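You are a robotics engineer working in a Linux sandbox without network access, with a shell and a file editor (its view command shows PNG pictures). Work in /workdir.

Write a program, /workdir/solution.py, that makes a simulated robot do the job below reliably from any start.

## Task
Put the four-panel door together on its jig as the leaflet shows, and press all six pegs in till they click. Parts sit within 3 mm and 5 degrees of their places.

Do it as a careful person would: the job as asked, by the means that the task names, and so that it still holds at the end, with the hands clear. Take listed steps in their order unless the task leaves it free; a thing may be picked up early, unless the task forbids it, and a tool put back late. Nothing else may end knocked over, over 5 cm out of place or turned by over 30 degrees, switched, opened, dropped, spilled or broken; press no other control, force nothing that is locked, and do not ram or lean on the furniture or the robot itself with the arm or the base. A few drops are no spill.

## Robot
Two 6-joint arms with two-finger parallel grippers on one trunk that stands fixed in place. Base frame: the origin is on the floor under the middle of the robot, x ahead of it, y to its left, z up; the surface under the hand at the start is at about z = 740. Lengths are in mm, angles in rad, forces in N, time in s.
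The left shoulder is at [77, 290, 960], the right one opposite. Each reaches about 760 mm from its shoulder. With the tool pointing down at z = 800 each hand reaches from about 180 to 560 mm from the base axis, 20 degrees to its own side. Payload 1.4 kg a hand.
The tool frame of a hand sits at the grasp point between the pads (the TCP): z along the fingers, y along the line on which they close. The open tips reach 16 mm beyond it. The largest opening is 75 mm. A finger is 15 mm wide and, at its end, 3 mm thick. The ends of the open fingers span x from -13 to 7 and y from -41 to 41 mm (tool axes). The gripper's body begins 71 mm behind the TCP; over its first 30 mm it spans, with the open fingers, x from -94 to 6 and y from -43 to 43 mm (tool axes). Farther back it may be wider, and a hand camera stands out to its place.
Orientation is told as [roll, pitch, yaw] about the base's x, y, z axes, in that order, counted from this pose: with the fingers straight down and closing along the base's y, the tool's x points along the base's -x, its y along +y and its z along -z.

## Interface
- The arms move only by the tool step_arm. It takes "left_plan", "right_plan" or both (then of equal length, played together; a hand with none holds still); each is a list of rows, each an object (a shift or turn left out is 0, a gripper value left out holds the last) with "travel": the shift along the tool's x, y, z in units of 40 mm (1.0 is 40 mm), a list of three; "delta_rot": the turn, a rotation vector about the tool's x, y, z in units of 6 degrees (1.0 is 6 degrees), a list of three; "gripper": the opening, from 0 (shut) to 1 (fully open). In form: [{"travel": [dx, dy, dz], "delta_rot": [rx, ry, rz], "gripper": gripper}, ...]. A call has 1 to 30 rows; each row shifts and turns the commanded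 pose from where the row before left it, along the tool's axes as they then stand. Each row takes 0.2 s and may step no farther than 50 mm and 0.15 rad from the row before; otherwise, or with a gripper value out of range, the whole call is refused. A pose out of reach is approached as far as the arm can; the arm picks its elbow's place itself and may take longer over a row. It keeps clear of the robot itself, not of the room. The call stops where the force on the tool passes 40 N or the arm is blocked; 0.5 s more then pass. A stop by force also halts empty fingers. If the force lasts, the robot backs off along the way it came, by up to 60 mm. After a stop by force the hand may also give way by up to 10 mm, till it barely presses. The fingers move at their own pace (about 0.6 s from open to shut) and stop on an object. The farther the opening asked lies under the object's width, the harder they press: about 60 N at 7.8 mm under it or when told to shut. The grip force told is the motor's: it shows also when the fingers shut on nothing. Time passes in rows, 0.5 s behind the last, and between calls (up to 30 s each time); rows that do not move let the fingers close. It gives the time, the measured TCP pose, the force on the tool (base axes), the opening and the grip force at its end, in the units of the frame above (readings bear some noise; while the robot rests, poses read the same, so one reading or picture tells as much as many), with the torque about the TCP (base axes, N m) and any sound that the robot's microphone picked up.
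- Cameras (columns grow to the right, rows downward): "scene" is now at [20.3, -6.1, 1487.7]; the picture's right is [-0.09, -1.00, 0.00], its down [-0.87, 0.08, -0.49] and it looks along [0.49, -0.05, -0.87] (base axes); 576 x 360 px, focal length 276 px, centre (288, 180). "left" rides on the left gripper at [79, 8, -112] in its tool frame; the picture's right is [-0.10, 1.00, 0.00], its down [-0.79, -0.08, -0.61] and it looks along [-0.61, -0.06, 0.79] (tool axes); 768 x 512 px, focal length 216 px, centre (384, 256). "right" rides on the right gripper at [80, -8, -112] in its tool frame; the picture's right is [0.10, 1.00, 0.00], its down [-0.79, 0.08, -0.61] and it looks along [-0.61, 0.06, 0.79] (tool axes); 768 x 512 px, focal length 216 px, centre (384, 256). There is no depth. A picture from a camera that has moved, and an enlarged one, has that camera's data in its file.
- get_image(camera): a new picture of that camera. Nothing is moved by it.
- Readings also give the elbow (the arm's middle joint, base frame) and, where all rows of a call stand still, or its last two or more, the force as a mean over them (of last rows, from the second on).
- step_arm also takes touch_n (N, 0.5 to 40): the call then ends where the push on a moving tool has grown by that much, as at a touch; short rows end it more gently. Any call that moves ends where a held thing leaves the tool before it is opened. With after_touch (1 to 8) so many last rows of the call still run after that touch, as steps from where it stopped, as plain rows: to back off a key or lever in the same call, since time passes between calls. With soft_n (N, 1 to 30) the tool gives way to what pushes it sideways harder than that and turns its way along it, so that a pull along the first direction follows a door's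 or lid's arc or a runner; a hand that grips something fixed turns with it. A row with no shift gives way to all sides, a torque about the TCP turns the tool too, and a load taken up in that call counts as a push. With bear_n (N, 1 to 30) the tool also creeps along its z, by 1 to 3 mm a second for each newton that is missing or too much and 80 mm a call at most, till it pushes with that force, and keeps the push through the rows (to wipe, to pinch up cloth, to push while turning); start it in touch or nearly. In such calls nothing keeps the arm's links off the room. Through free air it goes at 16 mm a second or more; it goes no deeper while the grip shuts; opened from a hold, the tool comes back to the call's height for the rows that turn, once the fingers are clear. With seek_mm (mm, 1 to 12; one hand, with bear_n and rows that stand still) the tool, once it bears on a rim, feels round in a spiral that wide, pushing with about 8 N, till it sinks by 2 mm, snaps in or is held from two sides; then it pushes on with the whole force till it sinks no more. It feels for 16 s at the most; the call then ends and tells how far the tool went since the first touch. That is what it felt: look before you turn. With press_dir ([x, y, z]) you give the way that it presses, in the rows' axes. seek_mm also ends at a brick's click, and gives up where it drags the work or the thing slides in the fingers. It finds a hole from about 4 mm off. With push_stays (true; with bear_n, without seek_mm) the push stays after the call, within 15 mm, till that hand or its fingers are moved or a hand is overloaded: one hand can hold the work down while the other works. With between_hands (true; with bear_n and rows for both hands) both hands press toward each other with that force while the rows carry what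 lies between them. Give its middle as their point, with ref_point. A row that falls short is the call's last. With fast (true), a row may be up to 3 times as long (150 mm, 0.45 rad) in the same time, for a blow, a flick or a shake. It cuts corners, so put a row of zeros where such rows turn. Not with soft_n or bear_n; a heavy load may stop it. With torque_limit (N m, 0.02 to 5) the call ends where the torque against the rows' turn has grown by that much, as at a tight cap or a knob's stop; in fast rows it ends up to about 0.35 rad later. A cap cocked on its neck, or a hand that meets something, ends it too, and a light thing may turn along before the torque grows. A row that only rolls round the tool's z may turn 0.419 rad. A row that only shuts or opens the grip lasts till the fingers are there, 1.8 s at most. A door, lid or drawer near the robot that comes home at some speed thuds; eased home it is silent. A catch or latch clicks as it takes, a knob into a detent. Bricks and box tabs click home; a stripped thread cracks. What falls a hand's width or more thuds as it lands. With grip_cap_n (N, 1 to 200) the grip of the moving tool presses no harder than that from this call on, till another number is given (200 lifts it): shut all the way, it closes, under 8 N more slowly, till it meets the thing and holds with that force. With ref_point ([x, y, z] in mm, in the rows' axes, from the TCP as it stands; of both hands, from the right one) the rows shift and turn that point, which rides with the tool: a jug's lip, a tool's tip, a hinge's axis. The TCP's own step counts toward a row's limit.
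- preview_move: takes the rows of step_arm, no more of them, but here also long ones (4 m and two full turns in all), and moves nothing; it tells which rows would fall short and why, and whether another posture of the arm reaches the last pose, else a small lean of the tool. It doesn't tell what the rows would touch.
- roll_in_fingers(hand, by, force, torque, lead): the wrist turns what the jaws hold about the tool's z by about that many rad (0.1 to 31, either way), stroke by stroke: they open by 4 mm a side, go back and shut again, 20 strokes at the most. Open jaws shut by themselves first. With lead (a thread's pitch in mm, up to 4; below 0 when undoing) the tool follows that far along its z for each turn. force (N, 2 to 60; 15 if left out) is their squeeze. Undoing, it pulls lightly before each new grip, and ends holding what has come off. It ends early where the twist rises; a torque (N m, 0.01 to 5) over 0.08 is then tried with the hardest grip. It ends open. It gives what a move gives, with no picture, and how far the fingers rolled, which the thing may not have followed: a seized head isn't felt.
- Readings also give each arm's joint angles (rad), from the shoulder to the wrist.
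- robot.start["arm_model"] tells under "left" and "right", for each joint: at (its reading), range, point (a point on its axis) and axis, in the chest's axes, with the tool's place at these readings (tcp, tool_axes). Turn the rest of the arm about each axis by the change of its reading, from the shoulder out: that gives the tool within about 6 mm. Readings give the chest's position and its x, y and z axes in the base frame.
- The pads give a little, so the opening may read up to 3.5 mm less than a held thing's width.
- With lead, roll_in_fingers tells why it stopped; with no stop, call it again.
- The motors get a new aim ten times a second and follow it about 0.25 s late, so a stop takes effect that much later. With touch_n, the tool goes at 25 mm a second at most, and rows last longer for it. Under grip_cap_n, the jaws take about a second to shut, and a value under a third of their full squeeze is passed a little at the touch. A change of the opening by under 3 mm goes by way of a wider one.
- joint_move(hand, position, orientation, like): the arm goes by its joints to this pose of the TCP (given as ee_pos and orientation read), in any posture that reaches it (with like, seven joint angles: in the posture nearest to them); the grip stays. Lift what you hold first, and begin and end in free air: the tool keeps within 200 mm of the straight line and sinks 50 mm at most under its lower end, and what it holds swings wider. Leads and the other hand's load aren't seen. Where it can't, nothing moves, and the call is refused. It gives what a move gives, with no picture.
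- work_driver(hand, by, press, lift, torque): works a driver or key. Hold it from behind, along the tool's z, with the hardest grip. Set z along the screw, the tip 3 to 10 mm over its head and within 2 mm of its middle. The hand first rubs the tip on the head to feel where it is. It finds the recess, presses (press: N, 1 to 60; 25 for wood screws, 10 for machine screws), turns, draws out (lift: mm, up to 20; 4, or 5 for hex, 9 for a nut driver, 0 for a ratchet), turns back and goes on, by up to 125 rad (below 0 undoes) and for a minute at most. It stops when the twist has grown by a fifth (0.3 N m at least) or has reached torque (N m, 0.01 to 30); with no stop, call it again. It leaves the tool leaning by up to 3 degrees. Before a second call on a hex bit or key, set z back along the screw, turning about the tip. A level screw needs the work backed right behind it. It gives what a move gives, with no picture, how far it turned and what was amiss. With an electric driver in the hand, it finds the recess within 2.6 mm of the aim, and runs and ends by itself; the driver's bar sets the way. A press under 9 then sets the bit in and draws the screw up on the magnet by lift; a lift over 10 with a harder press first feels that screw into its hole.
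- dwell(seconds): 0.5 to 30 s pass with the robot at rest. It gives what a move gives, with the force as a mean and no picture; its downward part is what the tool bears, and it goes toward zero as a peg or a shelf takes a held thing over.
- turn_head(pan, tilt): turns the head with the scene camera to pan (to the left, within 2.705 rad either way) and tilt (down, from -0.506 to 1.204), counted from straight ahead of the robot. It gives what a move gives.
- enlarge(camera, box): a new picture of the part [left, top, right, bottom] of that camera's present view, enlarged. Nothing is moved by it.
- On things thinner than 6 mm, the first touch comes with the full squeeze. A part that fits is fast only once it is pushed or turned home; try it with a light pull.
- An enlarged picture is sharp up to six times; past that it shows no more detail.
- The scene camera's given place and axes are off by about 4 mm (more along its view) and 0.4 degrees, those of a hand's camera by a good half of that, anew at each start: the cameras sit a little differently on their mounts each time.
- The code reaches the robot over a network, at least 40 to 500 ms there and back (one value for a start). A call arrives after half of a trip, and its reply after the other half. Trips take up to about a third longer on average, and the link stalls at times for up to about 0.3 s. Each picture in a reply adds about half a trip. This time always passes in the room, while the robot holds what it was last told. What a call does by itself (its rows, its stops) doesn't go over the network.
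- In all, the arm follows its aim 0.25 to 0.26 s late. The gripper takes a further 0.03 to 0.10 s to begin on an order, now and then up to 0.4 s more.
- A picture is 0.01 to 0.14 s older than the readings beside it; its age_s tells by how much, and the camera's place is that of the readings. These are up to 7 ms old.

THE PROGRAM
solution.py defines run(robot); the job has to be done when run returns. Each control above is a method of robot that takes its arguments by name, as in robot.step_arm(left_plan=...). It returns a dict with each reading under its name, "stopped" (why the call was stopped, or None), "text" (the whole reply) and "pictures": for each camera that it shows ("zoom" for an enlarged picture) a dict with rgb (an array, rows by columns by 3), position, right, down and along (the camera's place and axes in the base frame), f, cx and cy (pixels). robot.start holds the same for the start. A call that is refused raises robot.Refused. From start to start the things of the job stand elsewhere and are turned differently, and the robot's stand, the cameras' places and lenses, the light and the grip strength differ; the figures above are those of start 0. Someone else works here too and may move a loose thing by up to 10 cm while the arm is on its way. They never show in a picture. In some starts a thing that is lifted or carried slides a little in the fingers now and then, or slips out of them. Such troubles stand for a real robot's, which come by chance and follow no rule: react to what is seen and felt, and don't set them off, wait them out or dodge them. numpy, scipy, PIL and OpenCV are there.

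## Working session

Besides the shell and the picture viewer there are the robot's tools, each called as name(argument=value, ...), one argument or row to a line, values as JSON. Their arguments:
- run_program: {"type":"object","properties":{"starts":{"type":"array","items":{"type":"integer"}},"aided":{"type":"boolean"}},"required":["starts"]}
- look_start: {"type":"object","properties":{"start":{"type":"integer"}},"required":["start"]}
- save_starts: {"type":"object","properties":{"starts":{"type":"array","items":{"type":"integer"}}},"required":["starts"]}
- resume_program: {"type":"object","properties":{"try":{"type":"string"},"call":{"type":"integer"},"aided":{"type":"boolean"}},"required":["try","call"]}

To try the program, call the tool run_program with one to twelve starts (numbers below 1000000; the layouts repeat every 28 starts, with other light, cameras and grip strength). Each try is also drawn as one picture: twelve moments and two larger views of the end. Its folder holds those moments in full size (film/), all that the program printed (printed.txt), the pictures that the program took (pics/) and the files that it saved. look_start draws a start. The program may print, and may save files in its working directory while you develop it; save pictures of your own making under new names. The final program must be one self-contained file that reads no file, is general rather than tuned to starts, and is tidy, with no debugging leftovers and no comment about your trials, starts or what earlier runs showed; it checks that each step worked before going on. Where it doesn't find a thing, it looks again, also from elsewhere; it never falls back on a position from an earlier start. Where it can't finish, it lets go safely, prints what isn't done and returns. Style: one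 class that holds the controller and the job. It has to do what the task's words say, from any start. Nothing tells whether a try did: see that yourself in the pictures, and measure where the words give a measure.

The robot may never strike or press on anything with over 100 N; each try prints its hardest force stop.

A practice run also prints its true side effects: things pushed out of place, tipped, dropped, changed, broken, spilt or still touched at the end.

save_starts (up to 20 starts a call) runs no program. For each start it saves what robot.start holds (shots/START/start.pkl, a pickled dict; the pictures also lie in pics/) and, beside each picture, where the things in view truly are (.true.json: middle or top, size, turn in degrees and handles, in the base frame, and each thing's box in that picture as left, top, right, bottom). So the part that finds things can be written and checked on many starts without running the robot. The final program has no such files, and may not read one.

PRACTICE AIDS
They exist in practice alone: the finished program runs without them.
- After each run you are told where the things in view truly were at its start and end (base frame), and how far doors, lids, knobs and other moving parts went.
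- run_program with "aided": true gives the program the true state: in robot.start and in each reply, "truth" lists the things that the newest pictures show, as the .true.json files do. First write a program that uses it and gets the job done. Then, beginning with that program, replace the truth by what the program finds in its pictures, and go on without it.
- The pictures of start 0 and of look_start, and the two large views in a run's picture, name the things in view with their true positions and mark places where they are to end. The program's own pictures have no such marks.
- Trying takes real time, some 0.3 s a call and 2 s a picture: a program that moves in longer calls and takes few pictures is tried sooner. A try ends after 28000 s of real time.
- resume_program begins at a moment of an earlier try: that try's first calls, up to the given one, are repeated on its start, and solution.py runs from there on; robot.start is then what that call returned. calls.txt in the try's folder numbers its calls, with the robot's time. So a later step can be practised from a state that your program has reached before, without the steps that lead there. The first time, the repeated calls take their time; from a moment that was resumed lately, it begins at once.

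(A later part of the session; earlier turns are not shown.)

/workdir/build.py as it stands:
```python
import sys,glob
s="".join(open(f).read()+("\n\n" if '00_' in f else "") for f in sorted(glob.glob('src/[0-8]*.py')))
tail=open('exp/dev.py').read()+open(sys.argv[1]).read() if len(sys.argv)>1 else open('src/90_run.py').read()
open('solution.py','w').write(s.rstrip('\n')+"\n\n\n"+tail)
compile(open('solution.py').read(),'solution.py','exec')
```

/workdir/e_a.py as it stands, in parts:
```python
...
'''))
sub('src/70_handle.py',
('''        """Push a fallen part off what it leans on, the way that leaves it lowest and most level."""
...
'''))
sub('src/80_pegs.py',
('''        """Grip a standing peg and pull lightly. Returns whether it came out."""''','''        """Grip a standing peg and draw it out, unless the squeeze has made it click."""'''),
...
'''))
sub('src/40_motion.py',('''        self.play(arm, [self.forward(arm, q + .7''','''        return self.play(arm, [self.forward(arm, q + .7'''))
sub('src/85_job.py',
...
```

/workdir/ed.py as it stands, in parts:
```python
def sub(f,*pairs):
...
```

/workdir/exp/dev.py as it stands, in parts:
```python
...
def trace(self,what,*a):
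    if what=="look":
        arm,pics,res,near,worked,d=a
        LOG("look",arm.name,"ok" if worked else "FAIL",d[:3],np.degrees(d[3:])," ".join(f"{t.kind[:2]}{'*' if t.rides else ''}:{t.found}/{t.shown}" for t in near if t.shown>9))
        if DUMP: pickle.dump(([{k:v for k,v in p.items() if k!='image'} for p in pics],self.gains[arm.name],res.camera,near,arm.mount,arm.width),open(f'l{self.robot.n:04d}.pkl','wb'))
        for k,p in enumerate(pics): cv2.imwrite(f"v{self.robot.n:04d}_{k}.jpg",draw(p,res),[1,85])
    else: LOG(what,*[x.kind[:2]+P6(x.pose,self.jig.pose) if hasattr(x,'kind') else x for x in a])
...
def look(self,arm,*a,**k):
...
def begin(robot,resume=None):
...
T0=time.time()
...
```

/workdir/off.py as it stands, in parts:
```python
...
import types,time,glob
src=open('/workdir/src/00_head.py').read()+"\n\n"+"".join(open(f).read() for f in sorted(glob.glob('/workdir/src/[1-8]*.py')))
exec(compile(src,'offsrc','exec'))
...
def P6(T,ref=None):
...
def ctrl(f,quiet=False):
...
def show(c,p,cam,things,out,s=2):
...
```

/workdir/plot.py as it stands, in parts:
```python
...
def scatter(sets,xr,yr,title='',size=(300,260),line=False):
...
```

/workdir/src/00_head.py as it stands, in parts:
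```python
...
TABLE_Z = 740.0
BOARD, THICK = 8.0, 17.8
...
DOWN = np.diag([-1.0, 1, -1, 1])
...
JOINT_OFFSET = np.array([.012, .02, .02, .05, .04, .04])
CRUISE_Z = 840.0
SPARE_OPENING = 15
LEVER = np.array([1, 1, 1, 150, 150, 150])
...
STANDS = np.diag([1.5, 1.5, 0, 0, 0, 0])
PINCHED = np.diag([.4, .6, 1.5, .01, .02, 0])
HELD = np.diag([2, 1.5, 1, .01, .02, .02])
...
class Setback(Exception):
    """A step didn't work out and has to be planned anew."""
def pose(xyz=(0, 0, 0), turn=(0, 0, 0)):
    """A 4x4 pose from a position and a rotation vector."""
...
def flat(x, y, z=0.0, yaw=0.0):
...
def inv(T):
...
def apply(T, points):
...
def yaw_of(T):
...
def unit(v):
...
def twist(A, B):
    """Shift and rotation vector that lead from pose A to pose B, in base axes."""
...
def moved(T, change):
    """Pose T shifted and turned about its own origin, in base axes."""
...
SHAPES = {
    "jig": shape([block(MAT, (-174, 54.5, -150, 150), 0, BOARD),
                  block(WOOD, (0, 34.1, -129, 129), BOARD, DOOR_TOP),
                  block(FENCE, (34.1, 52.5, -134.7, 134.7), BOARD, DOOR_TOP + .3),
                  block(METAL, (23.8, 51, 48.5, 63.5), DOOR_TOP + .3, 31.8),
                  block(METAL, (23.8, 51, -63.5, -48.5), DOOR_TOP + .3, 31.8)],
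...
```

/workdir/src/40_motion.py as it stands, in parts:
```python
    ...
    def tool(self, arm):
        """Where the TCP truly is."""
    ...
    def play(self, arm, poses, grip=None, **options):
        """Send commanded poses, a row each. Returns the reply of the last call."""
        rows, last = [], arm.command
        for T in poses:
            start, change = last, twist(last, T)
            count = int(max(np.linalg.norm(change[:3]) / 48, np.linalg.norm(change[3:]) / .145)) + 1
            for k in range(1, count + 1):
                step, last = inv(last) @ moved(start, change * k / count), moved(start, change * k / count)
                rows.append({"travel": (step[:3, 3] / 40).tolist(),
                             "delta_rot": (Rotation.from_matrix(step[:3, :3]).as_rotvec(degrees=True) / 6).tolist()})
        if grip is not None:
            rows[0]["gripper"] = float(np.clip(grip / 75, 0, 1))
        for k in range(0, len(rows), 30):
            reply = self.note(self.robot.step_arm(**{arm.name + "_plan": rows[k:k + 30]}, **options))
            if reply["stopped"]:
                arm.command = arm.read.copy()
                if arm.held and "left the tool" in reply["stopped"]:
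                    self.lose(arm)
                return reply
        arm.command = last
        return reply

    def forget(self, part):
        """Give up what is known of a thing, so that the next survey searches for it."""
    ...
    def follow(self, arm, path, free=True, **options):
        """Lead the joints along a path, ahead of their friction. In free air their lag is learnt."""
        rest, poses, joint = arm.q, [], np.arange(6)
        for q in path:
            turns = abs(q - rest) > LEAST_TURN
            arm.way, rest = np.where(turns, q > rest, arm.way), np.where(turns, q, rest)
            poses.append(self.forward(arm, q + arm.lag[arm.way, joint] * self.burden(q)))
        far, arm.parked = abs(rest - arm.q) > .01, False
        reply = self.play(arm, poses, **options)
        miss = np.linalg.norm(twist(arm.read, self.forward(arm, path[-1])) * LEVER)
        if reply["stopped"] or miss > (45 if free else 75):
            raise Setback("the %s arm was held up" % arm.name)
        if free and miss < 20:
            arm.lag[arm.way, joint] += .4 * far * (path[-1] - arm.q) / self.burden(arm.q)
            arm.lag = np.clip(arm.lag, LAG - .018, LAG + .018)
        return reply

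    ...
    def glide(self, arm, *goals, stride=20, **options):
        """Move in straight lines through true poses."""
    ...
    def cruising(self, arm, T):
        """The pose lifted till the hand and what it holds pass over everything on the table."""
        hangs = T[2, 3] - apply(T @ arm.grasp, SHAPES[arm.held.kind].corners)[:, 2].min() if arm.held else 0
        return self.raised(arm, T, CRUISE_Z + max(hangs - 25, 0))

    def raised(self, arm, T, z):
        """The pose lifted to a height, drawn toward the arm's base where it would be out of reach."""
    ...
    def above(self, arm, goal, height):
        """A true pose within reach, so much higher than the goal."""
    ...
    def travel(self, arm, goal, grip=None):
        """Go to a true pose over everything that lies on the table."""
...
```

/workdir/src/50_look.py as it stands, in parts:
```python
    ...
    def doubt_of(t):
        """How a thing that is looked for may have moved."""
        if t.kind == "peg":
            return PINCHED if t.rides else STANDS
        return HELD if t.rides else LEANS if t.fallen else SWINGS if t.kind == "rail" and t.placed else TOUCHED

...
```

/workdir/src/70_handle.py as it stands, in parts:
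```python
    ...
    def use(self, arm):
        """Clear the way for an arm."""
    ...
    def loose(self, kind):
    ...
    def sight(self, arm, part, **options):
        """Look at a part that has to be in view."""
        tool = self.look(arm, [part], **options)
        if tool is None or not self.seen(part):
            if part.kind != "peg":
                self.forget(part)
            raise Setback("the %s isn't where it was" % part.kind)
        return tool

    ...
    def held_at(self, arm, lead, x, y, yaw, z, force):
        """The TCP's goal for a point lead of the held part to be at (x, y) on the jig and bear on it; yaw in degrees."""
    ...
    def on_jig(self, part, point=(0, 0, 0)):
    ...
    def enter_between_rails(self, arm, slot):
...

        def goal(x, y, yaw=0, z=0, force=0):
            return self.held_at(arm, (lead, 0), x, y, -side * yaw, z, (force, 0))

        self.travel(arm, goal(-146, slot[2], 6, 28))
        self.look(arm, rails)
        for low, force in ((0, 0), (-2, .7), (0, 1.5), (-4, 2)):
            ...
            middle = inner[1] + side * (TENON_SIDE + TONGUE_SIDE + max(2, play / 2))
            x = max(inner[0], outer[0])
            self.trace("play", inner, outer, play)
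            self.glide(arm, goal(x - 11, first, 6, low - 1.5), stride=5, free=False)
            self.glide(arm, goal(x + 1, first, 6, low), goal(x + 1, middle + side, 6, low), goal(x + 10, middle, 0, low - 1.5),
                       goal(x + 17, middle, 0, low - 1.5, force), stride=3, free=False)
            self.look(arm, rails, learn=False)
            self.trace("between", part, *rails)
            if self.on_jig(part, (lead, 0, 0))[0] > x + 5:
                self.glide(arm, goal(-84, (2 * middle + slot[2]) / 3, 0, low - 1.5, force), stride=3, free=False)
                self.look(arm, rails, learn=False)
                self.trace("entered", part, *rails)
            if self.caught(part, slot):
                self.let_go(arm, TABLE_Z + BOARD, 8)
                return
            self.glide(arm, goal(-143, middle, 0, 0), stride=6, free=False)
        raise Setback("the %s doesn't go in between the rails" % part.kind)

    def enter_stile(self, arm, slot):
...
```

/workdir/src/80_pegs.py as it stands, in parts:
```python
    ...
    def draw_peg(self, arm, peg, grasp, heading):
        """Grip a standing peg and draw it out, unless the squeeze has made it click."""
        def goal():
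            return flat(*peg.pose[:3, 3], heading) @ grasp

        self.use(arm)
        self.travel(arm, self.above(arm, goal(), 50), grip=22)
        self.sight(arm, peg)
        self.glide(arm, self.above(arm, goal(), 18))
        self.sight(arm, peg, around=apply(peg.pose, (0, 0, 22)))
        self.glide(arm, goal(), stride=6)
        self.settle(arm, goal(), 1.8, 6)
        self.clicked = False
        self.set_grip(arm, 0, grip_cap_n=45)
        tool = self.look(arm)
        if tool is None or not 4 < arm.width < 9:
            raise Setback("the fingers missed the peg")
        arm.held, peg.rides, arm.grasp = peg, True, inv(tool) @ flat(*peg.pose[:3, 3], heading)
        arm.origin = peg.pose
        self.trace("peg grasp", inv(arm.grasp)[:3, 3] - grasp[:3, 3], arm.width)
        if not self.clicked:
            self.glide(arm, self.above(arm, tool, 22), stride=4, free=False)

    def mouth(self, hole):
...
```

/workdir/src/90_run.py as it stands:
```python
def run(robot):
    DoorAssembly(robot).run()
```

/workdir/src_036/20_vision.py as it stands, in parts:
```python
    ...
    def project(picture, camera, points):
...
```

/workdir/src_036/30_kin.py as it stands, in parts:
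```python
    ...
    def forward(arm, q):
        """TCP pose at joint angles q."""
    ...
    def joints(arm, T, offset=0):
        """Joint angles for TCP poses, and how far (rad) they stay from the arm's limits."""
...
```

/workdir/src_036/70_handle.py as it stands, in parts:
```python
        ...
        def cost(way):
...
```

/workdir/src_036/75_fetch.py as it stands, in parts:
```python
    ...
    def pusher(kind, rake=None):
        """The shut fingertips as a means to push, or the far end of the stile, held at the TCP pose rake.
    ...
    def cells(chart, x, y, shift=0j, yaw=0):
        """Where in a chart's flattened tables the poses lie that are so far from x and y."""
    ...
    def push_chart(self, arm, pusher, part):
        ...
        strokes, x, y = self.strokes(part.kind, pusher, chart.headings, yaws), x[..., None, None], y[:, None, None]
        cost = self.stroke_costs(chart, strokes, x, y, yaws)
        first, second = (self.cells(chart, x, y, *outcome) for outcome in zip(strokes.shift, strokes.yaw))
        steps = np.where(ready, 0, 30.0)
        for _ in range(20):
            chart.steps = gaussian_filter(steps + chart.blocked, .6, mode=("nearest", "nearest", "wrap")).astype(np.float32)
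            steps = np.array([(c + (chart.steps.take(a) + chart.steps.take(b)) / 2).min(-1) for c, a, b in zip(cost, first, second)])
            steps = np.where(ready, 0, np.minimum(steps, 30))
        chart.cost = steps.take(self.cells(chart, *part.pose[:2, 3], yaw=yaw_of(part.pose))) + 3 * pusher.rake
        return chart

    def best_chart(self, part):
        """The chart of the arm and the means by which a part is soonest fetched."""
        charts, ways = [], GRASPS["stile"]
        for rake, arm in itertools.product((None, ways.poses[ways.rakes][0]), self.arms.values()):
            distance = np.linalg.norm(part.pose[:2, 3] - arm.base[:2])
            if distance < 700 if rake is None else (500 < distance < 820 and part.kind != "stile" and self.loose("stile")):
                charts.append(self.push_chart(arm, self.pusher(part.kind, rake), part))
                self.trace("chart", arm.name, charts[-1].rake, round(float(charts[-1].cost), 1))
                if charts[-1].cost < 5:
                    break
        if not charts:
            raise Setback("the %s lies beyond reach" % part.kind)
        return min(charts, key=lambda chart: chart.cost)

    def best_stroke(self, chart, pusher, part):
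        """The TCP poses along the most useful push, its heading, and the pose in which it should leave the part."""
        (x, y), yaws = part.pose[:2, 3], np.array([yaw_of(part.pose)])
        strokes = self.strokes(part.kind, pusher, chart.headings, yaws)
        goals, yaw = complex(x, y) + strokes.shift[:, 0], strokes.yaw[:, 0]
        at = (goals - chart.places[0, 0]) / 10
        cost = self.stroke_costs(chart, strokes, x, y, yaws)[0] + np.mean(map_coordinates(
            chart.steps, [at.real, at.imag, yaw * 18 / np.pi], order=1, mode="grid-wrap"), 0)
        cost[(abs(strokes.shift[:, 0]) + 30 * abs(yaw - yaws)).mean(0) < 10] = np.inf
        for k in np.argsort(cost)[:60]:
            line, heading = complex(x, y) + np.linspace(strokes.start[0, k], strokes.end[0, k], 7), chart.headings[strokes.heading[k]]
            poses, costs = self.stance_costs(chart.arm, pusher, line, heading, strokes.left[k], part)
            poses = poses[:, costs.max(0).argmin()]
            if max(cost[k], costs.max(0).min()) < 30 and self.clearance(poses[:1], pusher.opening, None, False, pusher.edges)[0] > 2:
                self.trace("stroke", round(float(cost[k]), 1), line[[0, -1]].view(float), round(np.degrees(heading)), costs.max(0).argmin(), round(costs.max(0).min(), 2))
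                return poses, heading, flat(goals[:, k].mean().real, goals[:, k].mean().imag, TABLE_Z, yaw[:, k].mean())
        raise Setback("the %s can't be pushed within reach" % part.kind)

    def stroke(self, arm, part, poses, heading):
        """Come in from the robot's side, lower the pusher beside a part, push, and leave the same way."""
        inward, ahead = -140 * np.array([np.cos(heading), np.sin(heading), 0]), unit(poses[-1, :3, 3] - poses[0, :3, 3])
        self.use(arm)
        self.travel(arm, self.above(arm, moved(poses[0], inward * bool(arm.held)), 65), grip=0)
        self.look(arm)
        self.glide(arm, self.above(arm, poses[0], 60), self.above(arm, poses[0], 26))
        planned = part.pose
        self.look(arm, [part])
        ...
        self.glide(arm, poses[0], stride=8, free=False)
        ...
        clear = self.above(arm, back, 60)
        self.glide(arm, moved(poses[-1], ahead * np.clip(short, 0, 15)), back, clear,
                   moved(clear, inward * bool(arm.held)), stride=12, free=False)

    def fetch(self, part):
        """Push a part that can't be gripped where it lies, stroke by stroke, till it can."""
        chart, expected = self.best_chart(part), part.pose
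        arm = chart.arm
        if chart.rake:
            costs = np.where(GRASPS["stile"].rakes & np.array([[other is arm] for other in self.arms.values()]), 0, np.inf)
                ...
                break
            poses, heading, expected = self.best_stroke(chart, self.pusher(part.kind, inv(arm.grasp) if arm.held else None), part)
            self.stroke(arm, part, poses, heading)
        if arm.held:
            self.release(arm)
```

```bash
cd /workdir && cat > t45.py <<'E'
import sys,glob,pickle
from off import *
from plot import *
ims=[]
for s in sys.argv[1:]:
    d=f'runs/038_start{s}'
    c=ctrl(d+'/cp_01.pkl',True)
    J=np.loadtxt(d+'/joints.txt')
    arm=c.arms['right']
    r=J[(J[:,1]==arm.side)]
    E=np.array([np.r_[x[0],c.forward(arm,x[9:15])[2,3],twist(c.forward(arm,x[9:15]),c.forward(arm,x[3:9]))*(1,1,1,1e3,1e3,1e3)] for x in r])
    f=E[:,1]>790
    row=[scatter([(E[f,0],E[f,2+k]),(E[~f,0],E[~f,2+k])],(0,E[-1,0]),(-25,25),f'{s} {"xyz"[k]}',(560,230)) for k in range(3)]
    ims.append(np.hstack(row))
cv2.imwrite('tmp.png',np.vstack(ims))
E
python3 t45.py 186 174 171 175
```

```text
(no output)
```

View /workdir/tmp.png

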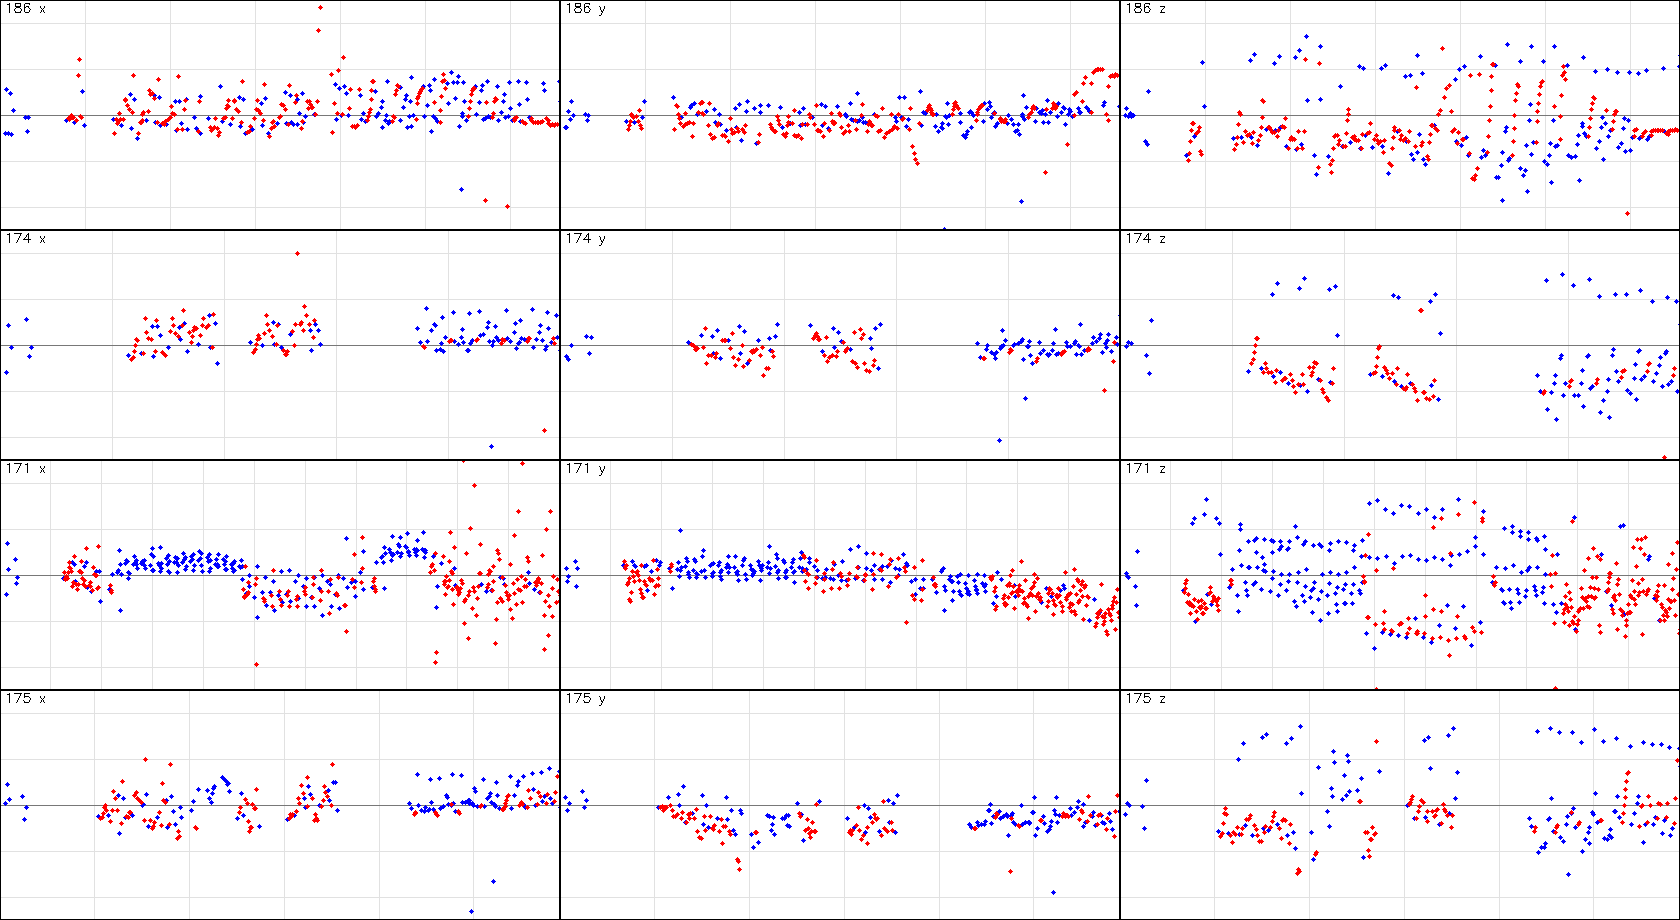

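```bash
cd /workdir && cat > exp/e40.py <<'E'
RESUME=None
def run(robot):
    c,res=begin(robot,RESUME); arm=c.arms['right']
    ref=pose((330,-300,930))@DOWN
    def probe(tag):
        out=[]
        for s in (1,-1,1,-1):
            c.play(arm,[moved(ref,s*np.array((25,25,25,.08,.08,.12))),moved(ref,s*np.array((5,5,5,.016,.016,.024))),ref]); out.append(twist(ref,arm.read))
        print(tag,np.mean(out,0)*(1,1,1,1e3,1e3,1e3))
    probe('start'); probe('again')
    for step,n in (((.016,0,0,0,0,0),210),((0,0,0,0,0,4e-5),210),((.15,0,0,0,0,0),60),((0,0,0,0,0,4e-4),60)):
        c.play(arm,[moved(ref,np.array(step)*k) for k in range(1,n+1)]); probe('rows %s x %d'%(step,n))
    for k in range(1,61): c.play(arm,[moved(ref,np.array((.04,.04,0,0,0,4e-4))*k)])
    probe('calls')
    for k in range(30): c.play(arm,[moved(ref,(30,0,0,0,0,.1)),moved(ref,(30,30,0,.1,0,.1)),moved(ref,(0,30,-20,.1,.1,0)),ref])
    probe('loops')
    for k in range(30):
        c.play(arm,[moved(ref,(15,0,0,0,0,0))]); c.play(arm,[moved(ref,(15,15,0,0,0,0))]); c.play(arm,[ref])
    probe('triangles')
E
python3 build.py exp/e40.py && echo built
```

```text
built
```

run_program(
  starts=[0],
)

```text
start 0: the program ran to its end; ended at 332 s after 234 calls; force stops 0; side effects: none; picture: runs/040_start0/film.png
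truly, at the start (base frame, mm): end rail middle [548.0, 275.0, 749.0], turned -92.0 degrees; lock rail middle [536.0, 481.0, 749.0], turned 36.0 degrees; end rail middle [492.0, 341.0, 749.0], turned -97.0 degrees; short muntin middle [692.0, -32.0, 749.0], turned 122.0 degrees; raised panel middle [233.0, -219.0, 749.0], turned 17.0 degrees; raised panel middle [598.0, -354.0, 749.0], turned -12.0 degrees; short muntin middle [457.0, -273.0, 749.0], turned -28.0 degrees; raised panel middle [303.0, -329.0, 749.0], turned 56.0 degrees; raised panel middle [614.0, -509.0, 749.0], turned 23.0 degrees; loose door stile middle [511.0, 199.0, 749.0], turned 180.0 degrees; walnut peg middle [406.0, -194.0, 761.0], turned -90.0 degrees; walnut peg middle [442.0, -194.0, 761.0], turned -90.0 degrees; walnut peg middle [478.0, -194.0, 761.0], turned -90.0 degrees; walnut peg middle [514.0, -194.0, 761.0], turned -90.0 degrees; door jig middle [497.0, 0.0, 756.0], turned -90.0 degrees
truly, at the end (base frame, mm): end rail middle [548.0, 275.0, 749.0], turned -92.0 degrees; lock rail middle [536.0, 481.0, 749.0], turned 36.0 degrees; end rail middle [492.0, 341.0, 749.0], turned -97.0 degrees; short muntin middle [692.0, -32.0, 749.0], turned 122.0 degrees; raised panel middle [233.0, -219.0, 749.0], turned 17.0 degrees; raised panel middle [598.0, -354.0, 749.0], turned -12.0 degrees; short muntin middle [457.0, -273.0, 749.0], turned -28.0 degrees; raised panel middle [303.0, -329.0, 749.0], turned 56.0 degrees; raised panel middle [614.0, -509.0, 749.0], turned 23.0 degrees; loose door stile middle [511.0, 199.0, 749.0], turned 180.0 degrees; walnut peg middle [406.0, -194.0, 761.0], turned -90.0 degrees; walnut peg middle [442.0, -194.0, 761.0], turned -90.0 degrees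; walnut peg middle [478.0, -194.0, 761.0], turned -90.0 degrees; walnut peg middle [514.0, -194.0, 761.0], turned -90.0 degrees; walnut peg middle [586.0, -194.0, 761.0], turned -90.0 degrees; door jig middle [497.0, 0.0, 756.0], turned -90.0 degrees
start [ 0.1 -0.4 -0.3 -0.8  2.  -1.6]
again [ 0.  -0.2 -0.6 -0.3  0.8 -0.3]
rows (0.016, 0, 0, 0, 0, 0) x 210 [-3.6 -0.1 -0.3 -1.3  2.   1.7]
rows (0, 0, 0, 0, 0, 4e-05) x 210 [ -2.   -0.4  -0.8   1.4  -0.2 -10.1]
rows (0.15, 0, 0, 0, 0, 0) x 60 [-2.8 -1.5 -0.7 -0.8  0.8 -9.8]
rows (0, 0, 0, 0, 0, 0.0004) x 60 [ -1.7  -0.8   0.   -2.6   1.1 -10.1]
calls [ -4.   -4.   -0.7  -0.3   2.1 -15.8]
loops [ -3.6  -4.4   0.4   2.2   1.3 -17.3]
triangles [ -2.8  -4.1   1.3   1.2  -0.2 -17.1]
```

```bash
cd /workdir && cp -r src src_038 && python3 - <<'E'
from ed import sub
sub('src/40_motion.py',('''                step, last = inv(last) @ moved(start, change * k / count), moved(start, change * k / count)
                rows.append({"travel": (step[:3, 3] / 40).tolist(),
                             "delta_rot": (Rotation.from_matrix(step[:3, :3]).as_rotvec(degrees=True) / 6).tolist()})
''','''                row = np.round(twist(np.eye(4), inv(last) @ moved(start, change * k / count)) / ROW_UNITS, 3)
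                rows.append({"travel": row[:3].tolist(), "delta_rot": row[3:].tolist()})
                last = last @ pose(*np.split(row * ROW_UNITS, 2))
'''))
sub('src/00_head.py',('CRUISE_Z = 840.0\n','ROW_UNITS = np.repeat([40, np.radians(6)], 3)\nCRUISE_Z = 840.0\n'))
E
cat > exp/e40.py <<'E'
RESUME=None
def run(robot):
    c,res=begin(robot,RESUME); arm=c.arms['right']
    ref=pose((330,-300,930))@DOWN
    def probe(tag):
        out=[]
        for s in (1,-1,1,-1):
            c.play(arm,[moved(ref,s*np.array((25,25,25,.08,.08,.12))),moved(ref,s*np.array((5,5,5,.016,.016,.024))),ref]); out.append(twist(ref,arm.read))
        print(tag,np.mean(out,0)*(1,1,1,1e3,1e3,1e3))
    probe('start')
    for step,n in (((.016,0,0,0,0,4e-5),210),((1.06,0,0,0,0,1.2e-3),120)):
        c.play(arm,[moved(ref,np.array(step)*k) for k in range(1,n+1)]); probe('rows %s x %d'%(step,n))
    for step in ((.04,0,0,0,0,0),(0,.12,0,0,0,4e-4),(1.04,0,0,1.4e-3,0,0)):
        for k in range(1,61): c.play(arm,[moved(ref,np.array(step)*k)])
        probe('calls %s'%(step,))
E
python3 build.py exp/e40.py && echo built
```

```text
built
```

run_program(
  starts=[0],
)

```text
start 0: the program ran to its end; ended at 252 s after 215 calls; force stops 0; side effects: none; picture: runs/041_start0/film.png
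truly, at the start (base frame, mm): end rail middle [548.0, 275.0, 749.0], turned -92.0 degrees; lock rail middle [536.0, 481.0, 749.0], turned 36.0 degrees; end rail middle [492.0, 341.0, 749.0], turned -97.0 degrees; short muntin middle [692.0, -32.0, 749.0], turned 122.0 degrees; raised panel middle [233.0, -219.0, 749.0], turned 17.0 degrees; raised panel middle [598.0, -354.0, 749.0], turned -12.0 degrees; short muntin middle [457.0, -273.0, 749.0], turned -28.0 degrees; raised panel middle [303.0, -329.0, 749.0], turned 56.0 degrees; raised panel middle [614.0, -509.0, 749.0], turned 23.0 degrees; loose door stile middle [511.0, 199.0, 749.0], turned 180.0 degrees; walnut peg middle [406.0, -194.0, 761.0], turned -90.0 degrees; walnut peg middle [442.0, -194.0, 761.0], turned -90.0 degrees; walnut peg middle [478.0, -194.0, 761.0], turned -90.0 degrees; walnut peg middle [514.0, -194.0, 761.0], turned -90.0 degrees; door jig middle [497.0, 0.0, 756.0], turned -90.0 degrees
truly, at the end (base frame, mm): end rail middle [548.0, 275.0, 749.0], turned -92.0 degrees; lock rail middle [536.0, 481.0, 749.0], turned 36.0 degrees; end rail middle [492.0, 341.0, 749.0], turned -97.0 degrees; short muntin middle [692.0, -32.0, 749.0], turned 122.0 degrees; raised panel middle [233.0, -219.0, 749.0], turned 17.0 degrees; raised panel middle [598.0, -354.0, 749.0], turned -12.0 degrees; short muntin middle [457.0, -273.0, 749.0], turned -28.0 degrees; raised panel middle [303.0, -329.0, 749.0], turned 56.0 degrees; raised panel middle [614.0, -509.0, 749.0], turned 23.0 degrees; loose door stile middle [511.0, 199.0, 749.0], turned 180.0 degrees; walnut peg middle [406.0, -194.0, 761.0], turned -90.0 degrees; walnut peg middle [442.0, -194.0, 761.0], turned -90.0 degrees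; walnut peg middle [478.0, -194.0, 761.0], turned -90.0 degrees; walnut peg middle [514.0, -194.0, 761.0], turned -90.0 degrees; walnut peg middle [550.0, -194.0, 761.0], turned -90.0 degrees; walnut peg middle [586.0, -194.0, 761.0], turned -90.0 degrees
start [ 0.1  0.  -0.4 -1.1  1.8  0.7]
rows (0.016, 0, 0, 0, 0, 4e-05) x 210 [-3.5 -0.4 -1.3 -0.6  1.8  3.5]
rows (1.06, 0, 0, 0, 0, 0.0012) x 120 [-4.4  0.9 -0.5 -1.6  0.8  7.2]
calls (0.04, 0, 0, 0, 0, 0) [-6.3  0.3 -1.2  0.7  2.5  8. ]
calls (0, 0.12, 0, 0, 0, 0.0004) [-7.  -2.  -1.4 -1.1  0.3  4.7]
calls (1.04, 0, 0, 0.0014, 0, 0) [-9.  -1.5 -0.6 -0.8  5.6  5.9]
```

```bash
cd /workdir && python3 - <<'E'
from ed import sub
sub('src/40_motion.py',('''                row = np.round(twist(np.eye(4), inv(last) @ moved(start, change * k / count)) / ROW_UNITS, 3)
                rows.append({"travel": row[:3].tolist(), "delta_rot": row[3:].tolist()})
                last = last @ pose(*np.split(row * ROW_UNITS, 2))
''','''                step = twist(np.eye(4), inv(last) @ moved(start, change * k / count))
                shift, degrees = np.round(step[:3], 1), np.round(np.degrees(step[3:]), 2)
                rows.append({"travel": (shift / 40).tolist(), "delta_rot": (degrees / 6).tolist()})
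                last = last @ pose(shift, np.radians(degrees))
'''))
sub('src/00_head.py',('ROW_UNITS = np.repeat([40, np.radians(6)], 3)\n',''))
sub('exp/e40.py',('''    for step,n in (((.016,0,0,0,0,4e-5),210),((1.06,0,0,0,0,1.2e-3),120)):''','''    for step,n in (((.016,0,0,0,0,4e-5),210),((1.04,.34,0,4.2e-4,0,1.3e-3),120)):'''),
('''((.04,0,0,0,0,0),(0,.12,0,0,0,4e-4),(1.04,0,0,1.4e-3,0,0))''','''((.04,.14,0,0,0,4.2e-4),)'''),
('''        probe('calls %s'%(step,))
''','''        probe('calls %s'%(step,))
    for k in range(8): c.play(arm,[moved(ref,np.array((1.5,2.1,-.7,.004,.006,.011))*j) for j in range(1,28)]+[ref])
    probe('saw')
'''))
E
python3 build.py exp/e40.py && echo built
```

```text
built
```

run_program(
  starts=[0],
)

```text
start 0: the program ran to its end; ended at 203 s after 99 calls; force stops 0; side effects: none; picture: runs/042_start0/film.png
truly, at the start (base frame, mm): end rail middle [548.0, 275.0, 749.0], turned -92.0 degrees; lock rail middle [536.0, 481.0, 749.0], turned 36.0 degrees; end rail middle [492.0, 341.0, 749.0], turned -97.0 degrees; short muntin middle [692.0, -32.0, 749.0], turned 122.0 degrees; raised panel middle [233.0, -219.0, 749.0], turned 17.0 degrees; raised panel middle [598.0, -354.0, 749.0], turned -12.0 degrees; short muntin middle [457.0, -273.0, 749.0], turned -28.0 degrees; raised panel middle [303.0, -329.0, 749.0], turned 56.0 degrees; raised panel middle [614.0, -509.0, 749.0], turned 23.0 degrees; loose door stile middle [511.0, 199.0, 749.0], turned 180.0 degrees; walnut peg middle [406.0, -194.0, 761.0], turned -90.0 degrees; walnut peg middle [442.0, -194.0, 761.0], turned -90.0 degrees; walnut peg middle [478.0, -194.0, 761.0], turned -90.0 degrees; walnut peg middle [514.0, -194.0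, 761.0], turned -90.0 degrees; door jig middle [497.0, 0.0, 756.0], turned -90.0 degrees
truly, at the end (base frame, mm): end rail middle [548.0, 275.0, 749.0], turned -92.0 degrees; lock rail middle [536.0, 481.0, 749.0], turned 36.0 degrees; end rail middle [492.0, 341.0, 749.0], turned -97.0 degrees; short muntin middle [692.0, -32.0, 749.0], turned 122.0 degrees; raised panel middle [233.0, -219.0, 749.0], turned 17.0 degrees; raised panel middle [598.0, -354.0, 749.0], turned -12.0 degrees; short muntin middle [457.0, -273.0, 749.0], turned -28.0 degrees; raised panel middle [303.0, -329.0, 749.0], turned 56.0 degrees; raised panel middle [614.0, -509.0, 749.0], turned 23.0 degrees; loose door stile middle [511.0, 199.0, 749.0], turned 180.0 degrees; walnut peg middle [406.0, -194.0, 761.0], turned -90.0 degrees; walnut peg middle [442.0, -194.0, 761.0], turned -90.0 degrees; walnut peg middle [478.0, -194.0, 761.0], turned -90.0 degrees; walnut peg middle [514.0, -194.0, 761.0], turned -90.0 degrees; walnut peg middle [550.0, -194.0, 761.0], turned -90.0 degrees; walnut peg middle [586.0, -194.0, 761.0], turned -90.0 degrees
start [-0.4  0.1 -0.4 -0.3  1.3  2.2]
rows (0.016, 0, 0, 0, 0, 4e-05) x 210 [-0.1 -0.4 -1.  -2.3  2.1 -1.1]
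rows (1.04, 0.34, 0, 0.00042, 0, 0.0013) x 120 [-0.3  0.7 -0.7 -1.6  3.  -0. ]
calls (0.04, 0.14, 0, 0, 0, 0.00042) [ 0.8  0.5 -0.7 -1.3  3.3 -0.3]
saw [-0.4  0.8 -0.9 -1.1  2.  -0.3]
```

```bash
cd /workdir
python3 - <<'E'
from ed import sub
sub('src/40_motion.py',('''        """Send commanded poses, a row each. Returns the reply of the last call."""''',
'''        """Send commanded poses, a row each, rounded as the robot rounds them. Returns the reply of the last call."""'''),
('''        hangs = T[2, 3] - apply(T @ arm.grasp, SHAPES[arm.held.kind].corners)[:, 2].min() if arm.held else 0
        return self.raised(arm, T, CRUISE_Z + max(hangs - 25, 0))
''','''        load = np.zeros((1, 3))
        if arm.held:
            load = apply(T @ inv(arm.read) @ self.tool(arm) @ arm.grasp, SHAPES[arm.held.kind].corners) - T[:3, 3]
        hangs = (np.maximum(np.hypot(load[:, 0], load[:, 1]) - 100, 0) / 10 - load[:, 2]).max()
        return self.raised(arm, T, CRUISE_Z + max(hangs - 25, 0))
'''),
('''        if free and miss < 20:
''','''        self.trace("follow", arm, path, free, far)
        if free and miss < 20:
'''))
sub('exp/dev.py',('''    if what=="look":''','''    if what=="follow":
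        arm,path,free,far=a
        with open("follow.pkl","ab") as f: pickle.dump((self.robot.n,arm.name,np.array(path),free,far,arm.way.copy(),arm.lag.copy(),arm.q.copy(),arm.held and arm.held.kind),f)
    elif what=="look":'''))
sub('src/00_head.py',('PINCHED = ','ASKEW = np.diag([2, 2, 2, .15, .15, 0])\nPINCHED = '))
sub('src/50_look.py',('''            return PINCHED if t.rides else STANDS''','''            return ASKEW if t.fallen else PINCHED if t.rides else STANDS'''))
sub('src/70_handle.py',('''            if part.kind != "peg":
                self.forget(part)
            raise''','''            if part.kind == "peg":
                part.fallen = True
            else:
                self.forget(part)
            raise'''),
('''        def goal(x, y, yaw=0, z=0, force=0):
            return self.held_at(arm, (lead, 0), x, y, -side * yaw, z, (force, 0))

''','''        def goal(x, y, yaw=0, z=0, force=0):
            return self.held_at(arm, (lead, 0), x, y + drift, -side * yaw, z, (force, 0))

        drift = 0
'''),
('''            if self.on_jig(part, (lead, 0, 0))[0] > x + 5:
''','''            front = self.on_jig(part, (lead, 0, 0))
            if front[0] > x + 5 and front[2] < BOARD + 5:
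'''),
('''            self.glide(arm, goal(-143, middle, 0, 0), stride=6, free=False)
''','''            self.glide(arm, goal(-143, middle, 0, 0), stride=6, free=False)
            drift -= np.clip(.7 * (front[1] - middle), -3, 3)
'''))
sub('src/80_pegs.py',('''        """Grip a standing peg and draw it out, unless the squeeze has made it click."""
        def goal():
            return flat(*peg.pose[:3, 3], heading) @ grasp
''','''        """Grip a standing peg and draw it out, unless the squeeze has made it click."""
        def goal():
            return peg.pose @ flat(0, 0, 0, heading - yaw_of(peg.pose)) @ grasp
'''),
('''        arm.held, peg.rides, arm.grasp = peg, True, inv(tool) @ flat(*peg.pose[:3, 3], heading)
        arm.origin = peg.pose
''','''        arm.held, arm.grasp, arm.origin = peg, inv(tool) @ goal() @ inv(grasp), peg.pose
        peg.rides, peg.fallen = True, False
'''),
('''            self.glide(arm, self.above(arm, tool, 22), stride=4, free=False)
''','''            self.glide(arm, self.above(arm, moved(tool, 12 * arm.origin[:3, 2]), 10), stride=4, free=False)
'''))
sub('src/75_fetch.py',('''        chart.cost = steps.take(self.cells(chart, *part.pose[:2, 3], yaw=yaw_of(part.pose))) + 3 * pusher.rake
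''','''        chart.cost = self.best_stroke(chart, pusher, part).cost + 2 * pusher.rake
'''),
('''        if not charts:
            raise Setback("the %s lies beyond reach" % part.kind)
''','''        if not any(np.isfinite(chart.cost) for chart in charts):
            raise Setback("the %s lies beyond reach" % part.kind)
'''),
('''        """The TCP poses along the most useful push, its heading, and the pose in which it should leave the part."""''',
'''        """The most useful push: its cost, the TCP poses along it, its heading, and where it should leave the part."""'''),
('''                return poses, heading, flat(goals[:, k].mean().real, goals[:, k].mean().imag, TABLE_Z, yaw[:, k].mean())
        raise Setback("the %s can't be pushed within reach" % part.kind)
''','''                goal = flat(goals[:, k].mean().real, goals[:, k].mean().imag, TABLE_Z, yaw[:, k].mean())
                return SimpleNamespace(cost=cost[k], poses=poses, heading=heading, goal=goal)
        return SimpleNamespace(cost=np.inf)
'''),
('''        inward, ahead = -140 * np.array([np.cos(heading), np.sin(heading), 0]), unit(poses[-1, :3, 3] - poses[0, :3, 3])
        self.use(arm)
        self.travel(arm, self.above(arm, moved(poses[0], inward * bool(arm.held)), 65), grip=0)
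''','''        inward = np.array([-140 * np.cos(heading), -140 * np.sin(heading), 35]) * bool(arm.held)
        ahead = unit(poses[-1, :3, 3] - poses[0, :3, 3])
        self.use(arm)
        self.travel(arm, self.above(arm, moved(poses[0], inward), 65), grip=0)
'''),
('''        self.glide(arm, moved(poses[-1], ahead * np.clip(short, 0, 15)), back, clear,
                   moved(clear, inward * bool(arm.held)), stride=12, free=False)
''','''        self.glide(arm, moved(poses[-1], ahead * np.clip(short, 0, 15)), back, clear, moved(clear, inward), stride=12, free=False)
'''),
('''        """Push a part that can't be gripped where it lies, stroke by stroke, till it can."""
        chart, expected = self.best_chart(part), part.pose
        arm = chart.arm
''','''        """Push a part that can't be gripped where it lies, stroke by stroke, till it can or other means are due."""
        chart, expected = self.best_chart(part), part.pose
        arm, lain = chart.arm, []
'''),
('''            poses, heading, expected = self.best_stroke(chart, self.pusher(part.kind, inv(arm.grasp) if arm.held else None), part)
            self.stroke(arm, part, poses, heading)
''','''            lain.append(np.r_[part.pose[:2, 3], 20 * np.cos(2 * yaw_of(part.pose)), 20 * np.sin(2 * yaw_of(part.pose))])
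            stroke = self.best_stroke(chart, self.pusher(part.kind, inv(arm.grasp) if arm.held else None), part)
            if stroke.cost > chart.cost + (3 if count else 20) or count > 1 and np.ptp(lain[-3:], axis=0).max() < 8:
                break
            self.stroke(arm, part, stroke.poses, stroke.heading)
            expected = stroke.goal
'''))
E
sed -n 630,656p runs/038_start168/log.txt | head -5; grep -n -E "^\[(63[6-9]|6[45][0-9])\]" runs/038_start168/log.txt | cut -c1-220; cat t22.py
```

```text
375:[636] look right ok [-0.5 -0.  -0.6] [-0.1  0.3  0.1] ji:256/260 ra:29/29 ra:11/11 mu:28/29 pa:17/19 ra:22/23 mu:26/27 st:66/69
376:[636] pushed st(-127.3 0.6 8.0 | 0.0 0.0 -0.2) ra(-56.6 -112.3 8.0 | 0.0 0.0 -0.5) ra(-56.0 1.2 8.0 | 0.0 0.0 -0.6) ra(-54.6 114.1 8.0 | 0.0 0.0 -0.9)
377:[636] checkpoint 11 t=1439
378:[636] cpu 510 wall 2939
379:[638] look right ok [-0.1  0.2  0.3] [-0.1 -0.2  0. ] ji:290/294 ra:124/126 pe:40/49 pe:43/47 pe:44/47 pe:45/45 pe:45/45 pe:34/45 ra:12/28 ra:32/33 mu:16/26 pa:17/17 pa:13/13 ra:45/50 mu:15/15 st:143/172
380:[638] square st(-127.7 0.2 8.0 | 0.0 0.0 0.0)
381:[638] checkpoint 12 t=1445
382:[638] cpu 511 wall 2946
383:[638] ===== ('peg', 9.3, 112.0)
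384:[638] peg route right [ 577.7 -194.9  744. ] [ 0.7  0.  -0.7] 0.45005735747863973 0.6931628824985627
385:[640] look right ok [0.2 0.6 0.9] [-0.1 -0.2 -0.3] ji:314/367 ra:49/50 pe:37/47 pe:35/47 pe:11/45 ra:44/44 mu:23/23 pa:7/25 pa:21/21 ra:16/16 mu:21/42 pa:13/14 pa:3/12
386:[640] SETBACK the peg isn't where it was
387:[651] peg route right [ 577.7 -194.9  744. ] [ 0.7  0.  -0.7] 0.45005735747863973 0.6931628824985627
388:[653] look right ok [-0.2  0.3  1.5] [-0.1 -0.1 -0.1] ji:315/367 ra:52/53 pe:38/49 pe:42/47 pe:10/45 ra:46/47 mu:23/23 pa:8/26 pa:21/22 ra:18/18 mu:23/42 pa:15/16 pa:3/15
389:[653] SETBACK the peg isn't where it was
import sys; sys.path.insert(0,'.')
from tools import *
import types,time,glob
src=open('src/00_head.py').read()+"\n\n"+"".join(open(f).read() for f in sorted(glob.glob('src/[1-8]*.py')))
exec(src)
np.set_printoptions(precision=1,suppress=True,linewidth=200)
def controller(s):
    f=[f for f in sorted(glob.glob('runs/03[123]_start*/cp_01.pkl')) if int(f.split('start')[1].split('/')[0])%28==s%28]
    if not f: return None
    n,start,st=pickle.load(open(f[0],'rb'))
    c=DoorAssembly(SimpleNamespace(start=start)); c.trace=lambda *a:None
    for k in('things','jig','clutter'): setattr(c,k,st[k])
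    return c
if __name__=='__main__':
  rng=np.random.default_rng(0)
  for s in map(int,sys.argv[1:]):
    c=controller(s)
    if c is None: continue
    for kind in('rail','panel','panel','muntin','panel','stile'):
      for _ in range({'rail':3,'panel':1,'muntin':2,'stile':1}[kind]+(kind=='panel' and not c.loose('muntin'))):
            p=min(c.loose(kind),key=lambda t:(c.grasp_costs(t,[t.pose]).min(),t.pose[0,3]))
            if not np.isfinite(c.grasp_costs(p,[p.pose]).min()):
                tr=[]; c.trace=lambda *a:tr.append(a[1:]); t0=time.time(); ch=c.best_chart(p); t1=time.time()-t0; charts=list(tr)
                path=[(*p.pose[:2,3].round().tolist(),round(np.degrees(yaw_of(p.pose))))]
                pu=c.pusher(kind,GRASPS['stile'].poses[-1] if ch.rake else None)
                try:
                    for k in range(16):
                        _,h,T=c.best_stroke(ch,pu,p); d=twist(p.pose,T); m=np.linalg.norm(d[:2])+30*abs(d[5])
                        p.pose=moved(T,np.r_[rng.normal(size=2)*m*.08,0,0,0,rng.normal()*m*.003]); path.append((*p.pose[:2,3].round().tolist(),round(np.degrees(yaw_of(p.pose)))))
                        if c.grasp_costs(p,[p.pose]).min()<4.5+k/2: break
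                    else: path.append('LIMIT')
                except Setback as e: path.append('FAIL')
                print(s,kind,'%.0fs'%t1,charts,len(path)-1,path[0],path[-2:] if isinstance(path[-1],str) else path[-1],flush=True)
            c.things=[t for t in c.things if t is not p]
```

```bash
cd /workdir && cat > t46.py <<'E'
from off import *
d='runs/038_start168'
J=np.loadtxt(d+'/joints.txt')
ims=[]
for n in (640,653,666):
    c=ctrl(d+'/cp_12.pkl'); arm=c.arms['right']
    q=J[J[:,0]==n-1][0,9:15]; arm.read=c.forward(arm,q); arm.q=q; arm.width=22
    def pic(name,whole=None,camera=None,around=None,zoom=1):
        p=load(f'{d}/pics/{n:03d}_right.png'); p['image']=p['rgb'].astype(np.float32)*c.gains[name]; return p
    c.picture=pic; keep={}
    c.trace=lambda what,*a:keep.update(a=a)
    peg=max(c.loose('peg'),key=lambda t:t.pose[0,3]); peg.fallen=True; T0=peg.pose
    tool=c.look(arm,[peg]); print(n,peg.found,peg.shown,P6(peg.pose,T0),peg.spread*(1,1,1,57,57,57))
    p=pic('right'); show(c,p,tool@arm.mount,[peg],'tmp.png',5); u=(c.project(p,tool@arm.mount,apply(peg.pose,(0,0,20)))*5).astype(int)
    ims.append(cv2.imread('tmp.png')[u[1]-200:u[1]+200,u[0]-200:u[0]+200])
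cv2.imwrite('tmp.png',np.hstack(ims))
E
python3 t46.py
```

```text
Traceback (most recent call last):
  File "/workdir/t46.py", line 13, in <module>
    tool=c.look(arm,[peg]); print(n,peg.found,peg.shown,P6(peg.pose,T0),peg.spread*(1,1,1,57,57,57))
  File "offsrc", line 822, in look
  File "/workdir/t46.py", line 9, in pic
    p=load(f'{d}/pics/{n:03d}_right.png'); p['image']=p['rgb'].astype(np.float32)*c.gains[name]; return p
  File "/workdir/tools.py", line 13, in load
    p=json.load(open(path[:-4]+'.json')); p={k:(np.array(v) if isinstance(v,list) else v) for k,v in p.items()}
                ~~~~^^^^^^^^^^^^^^^^^^^
FileNotFoundError: [Errno 2] No such file or directory: 'runs/038_start168/pics/640_right.json'
```

View /workdir/tmp.png

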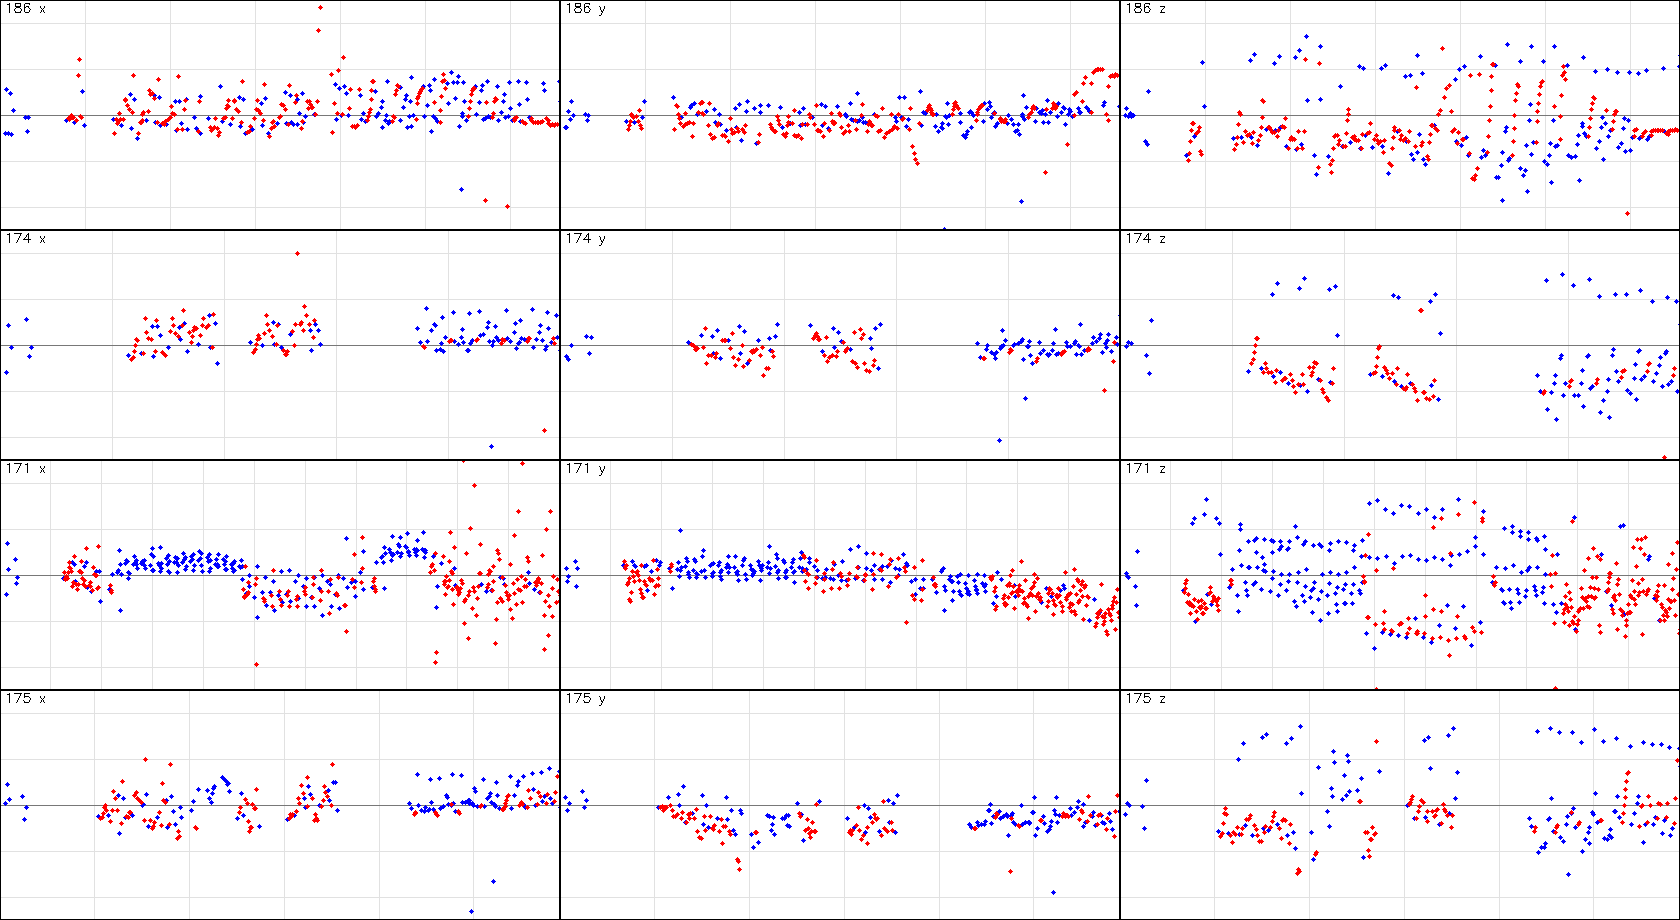

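```bash
cd /workdir && ls runs/038_start168/pics | grep -E "right.png" | sort -n | tail -14; ls runs/038_start168/pics | wc -l;  ls runs/038_start168/pics | sort -n | tail -3; df -h /workdir | tail -1
```

```text
677_right.png
681_right.png
685_right.png
687_right.png
689_right.png
703_right.png
716_right.png
729_right.png
742_right.png
755_right.png
768_right.png
781_right.png
794_right.png
807_right.png
704
805_zoom.png
807_right.json
807_right.png
/dev/vda        252G   12G   70G  15% /
```

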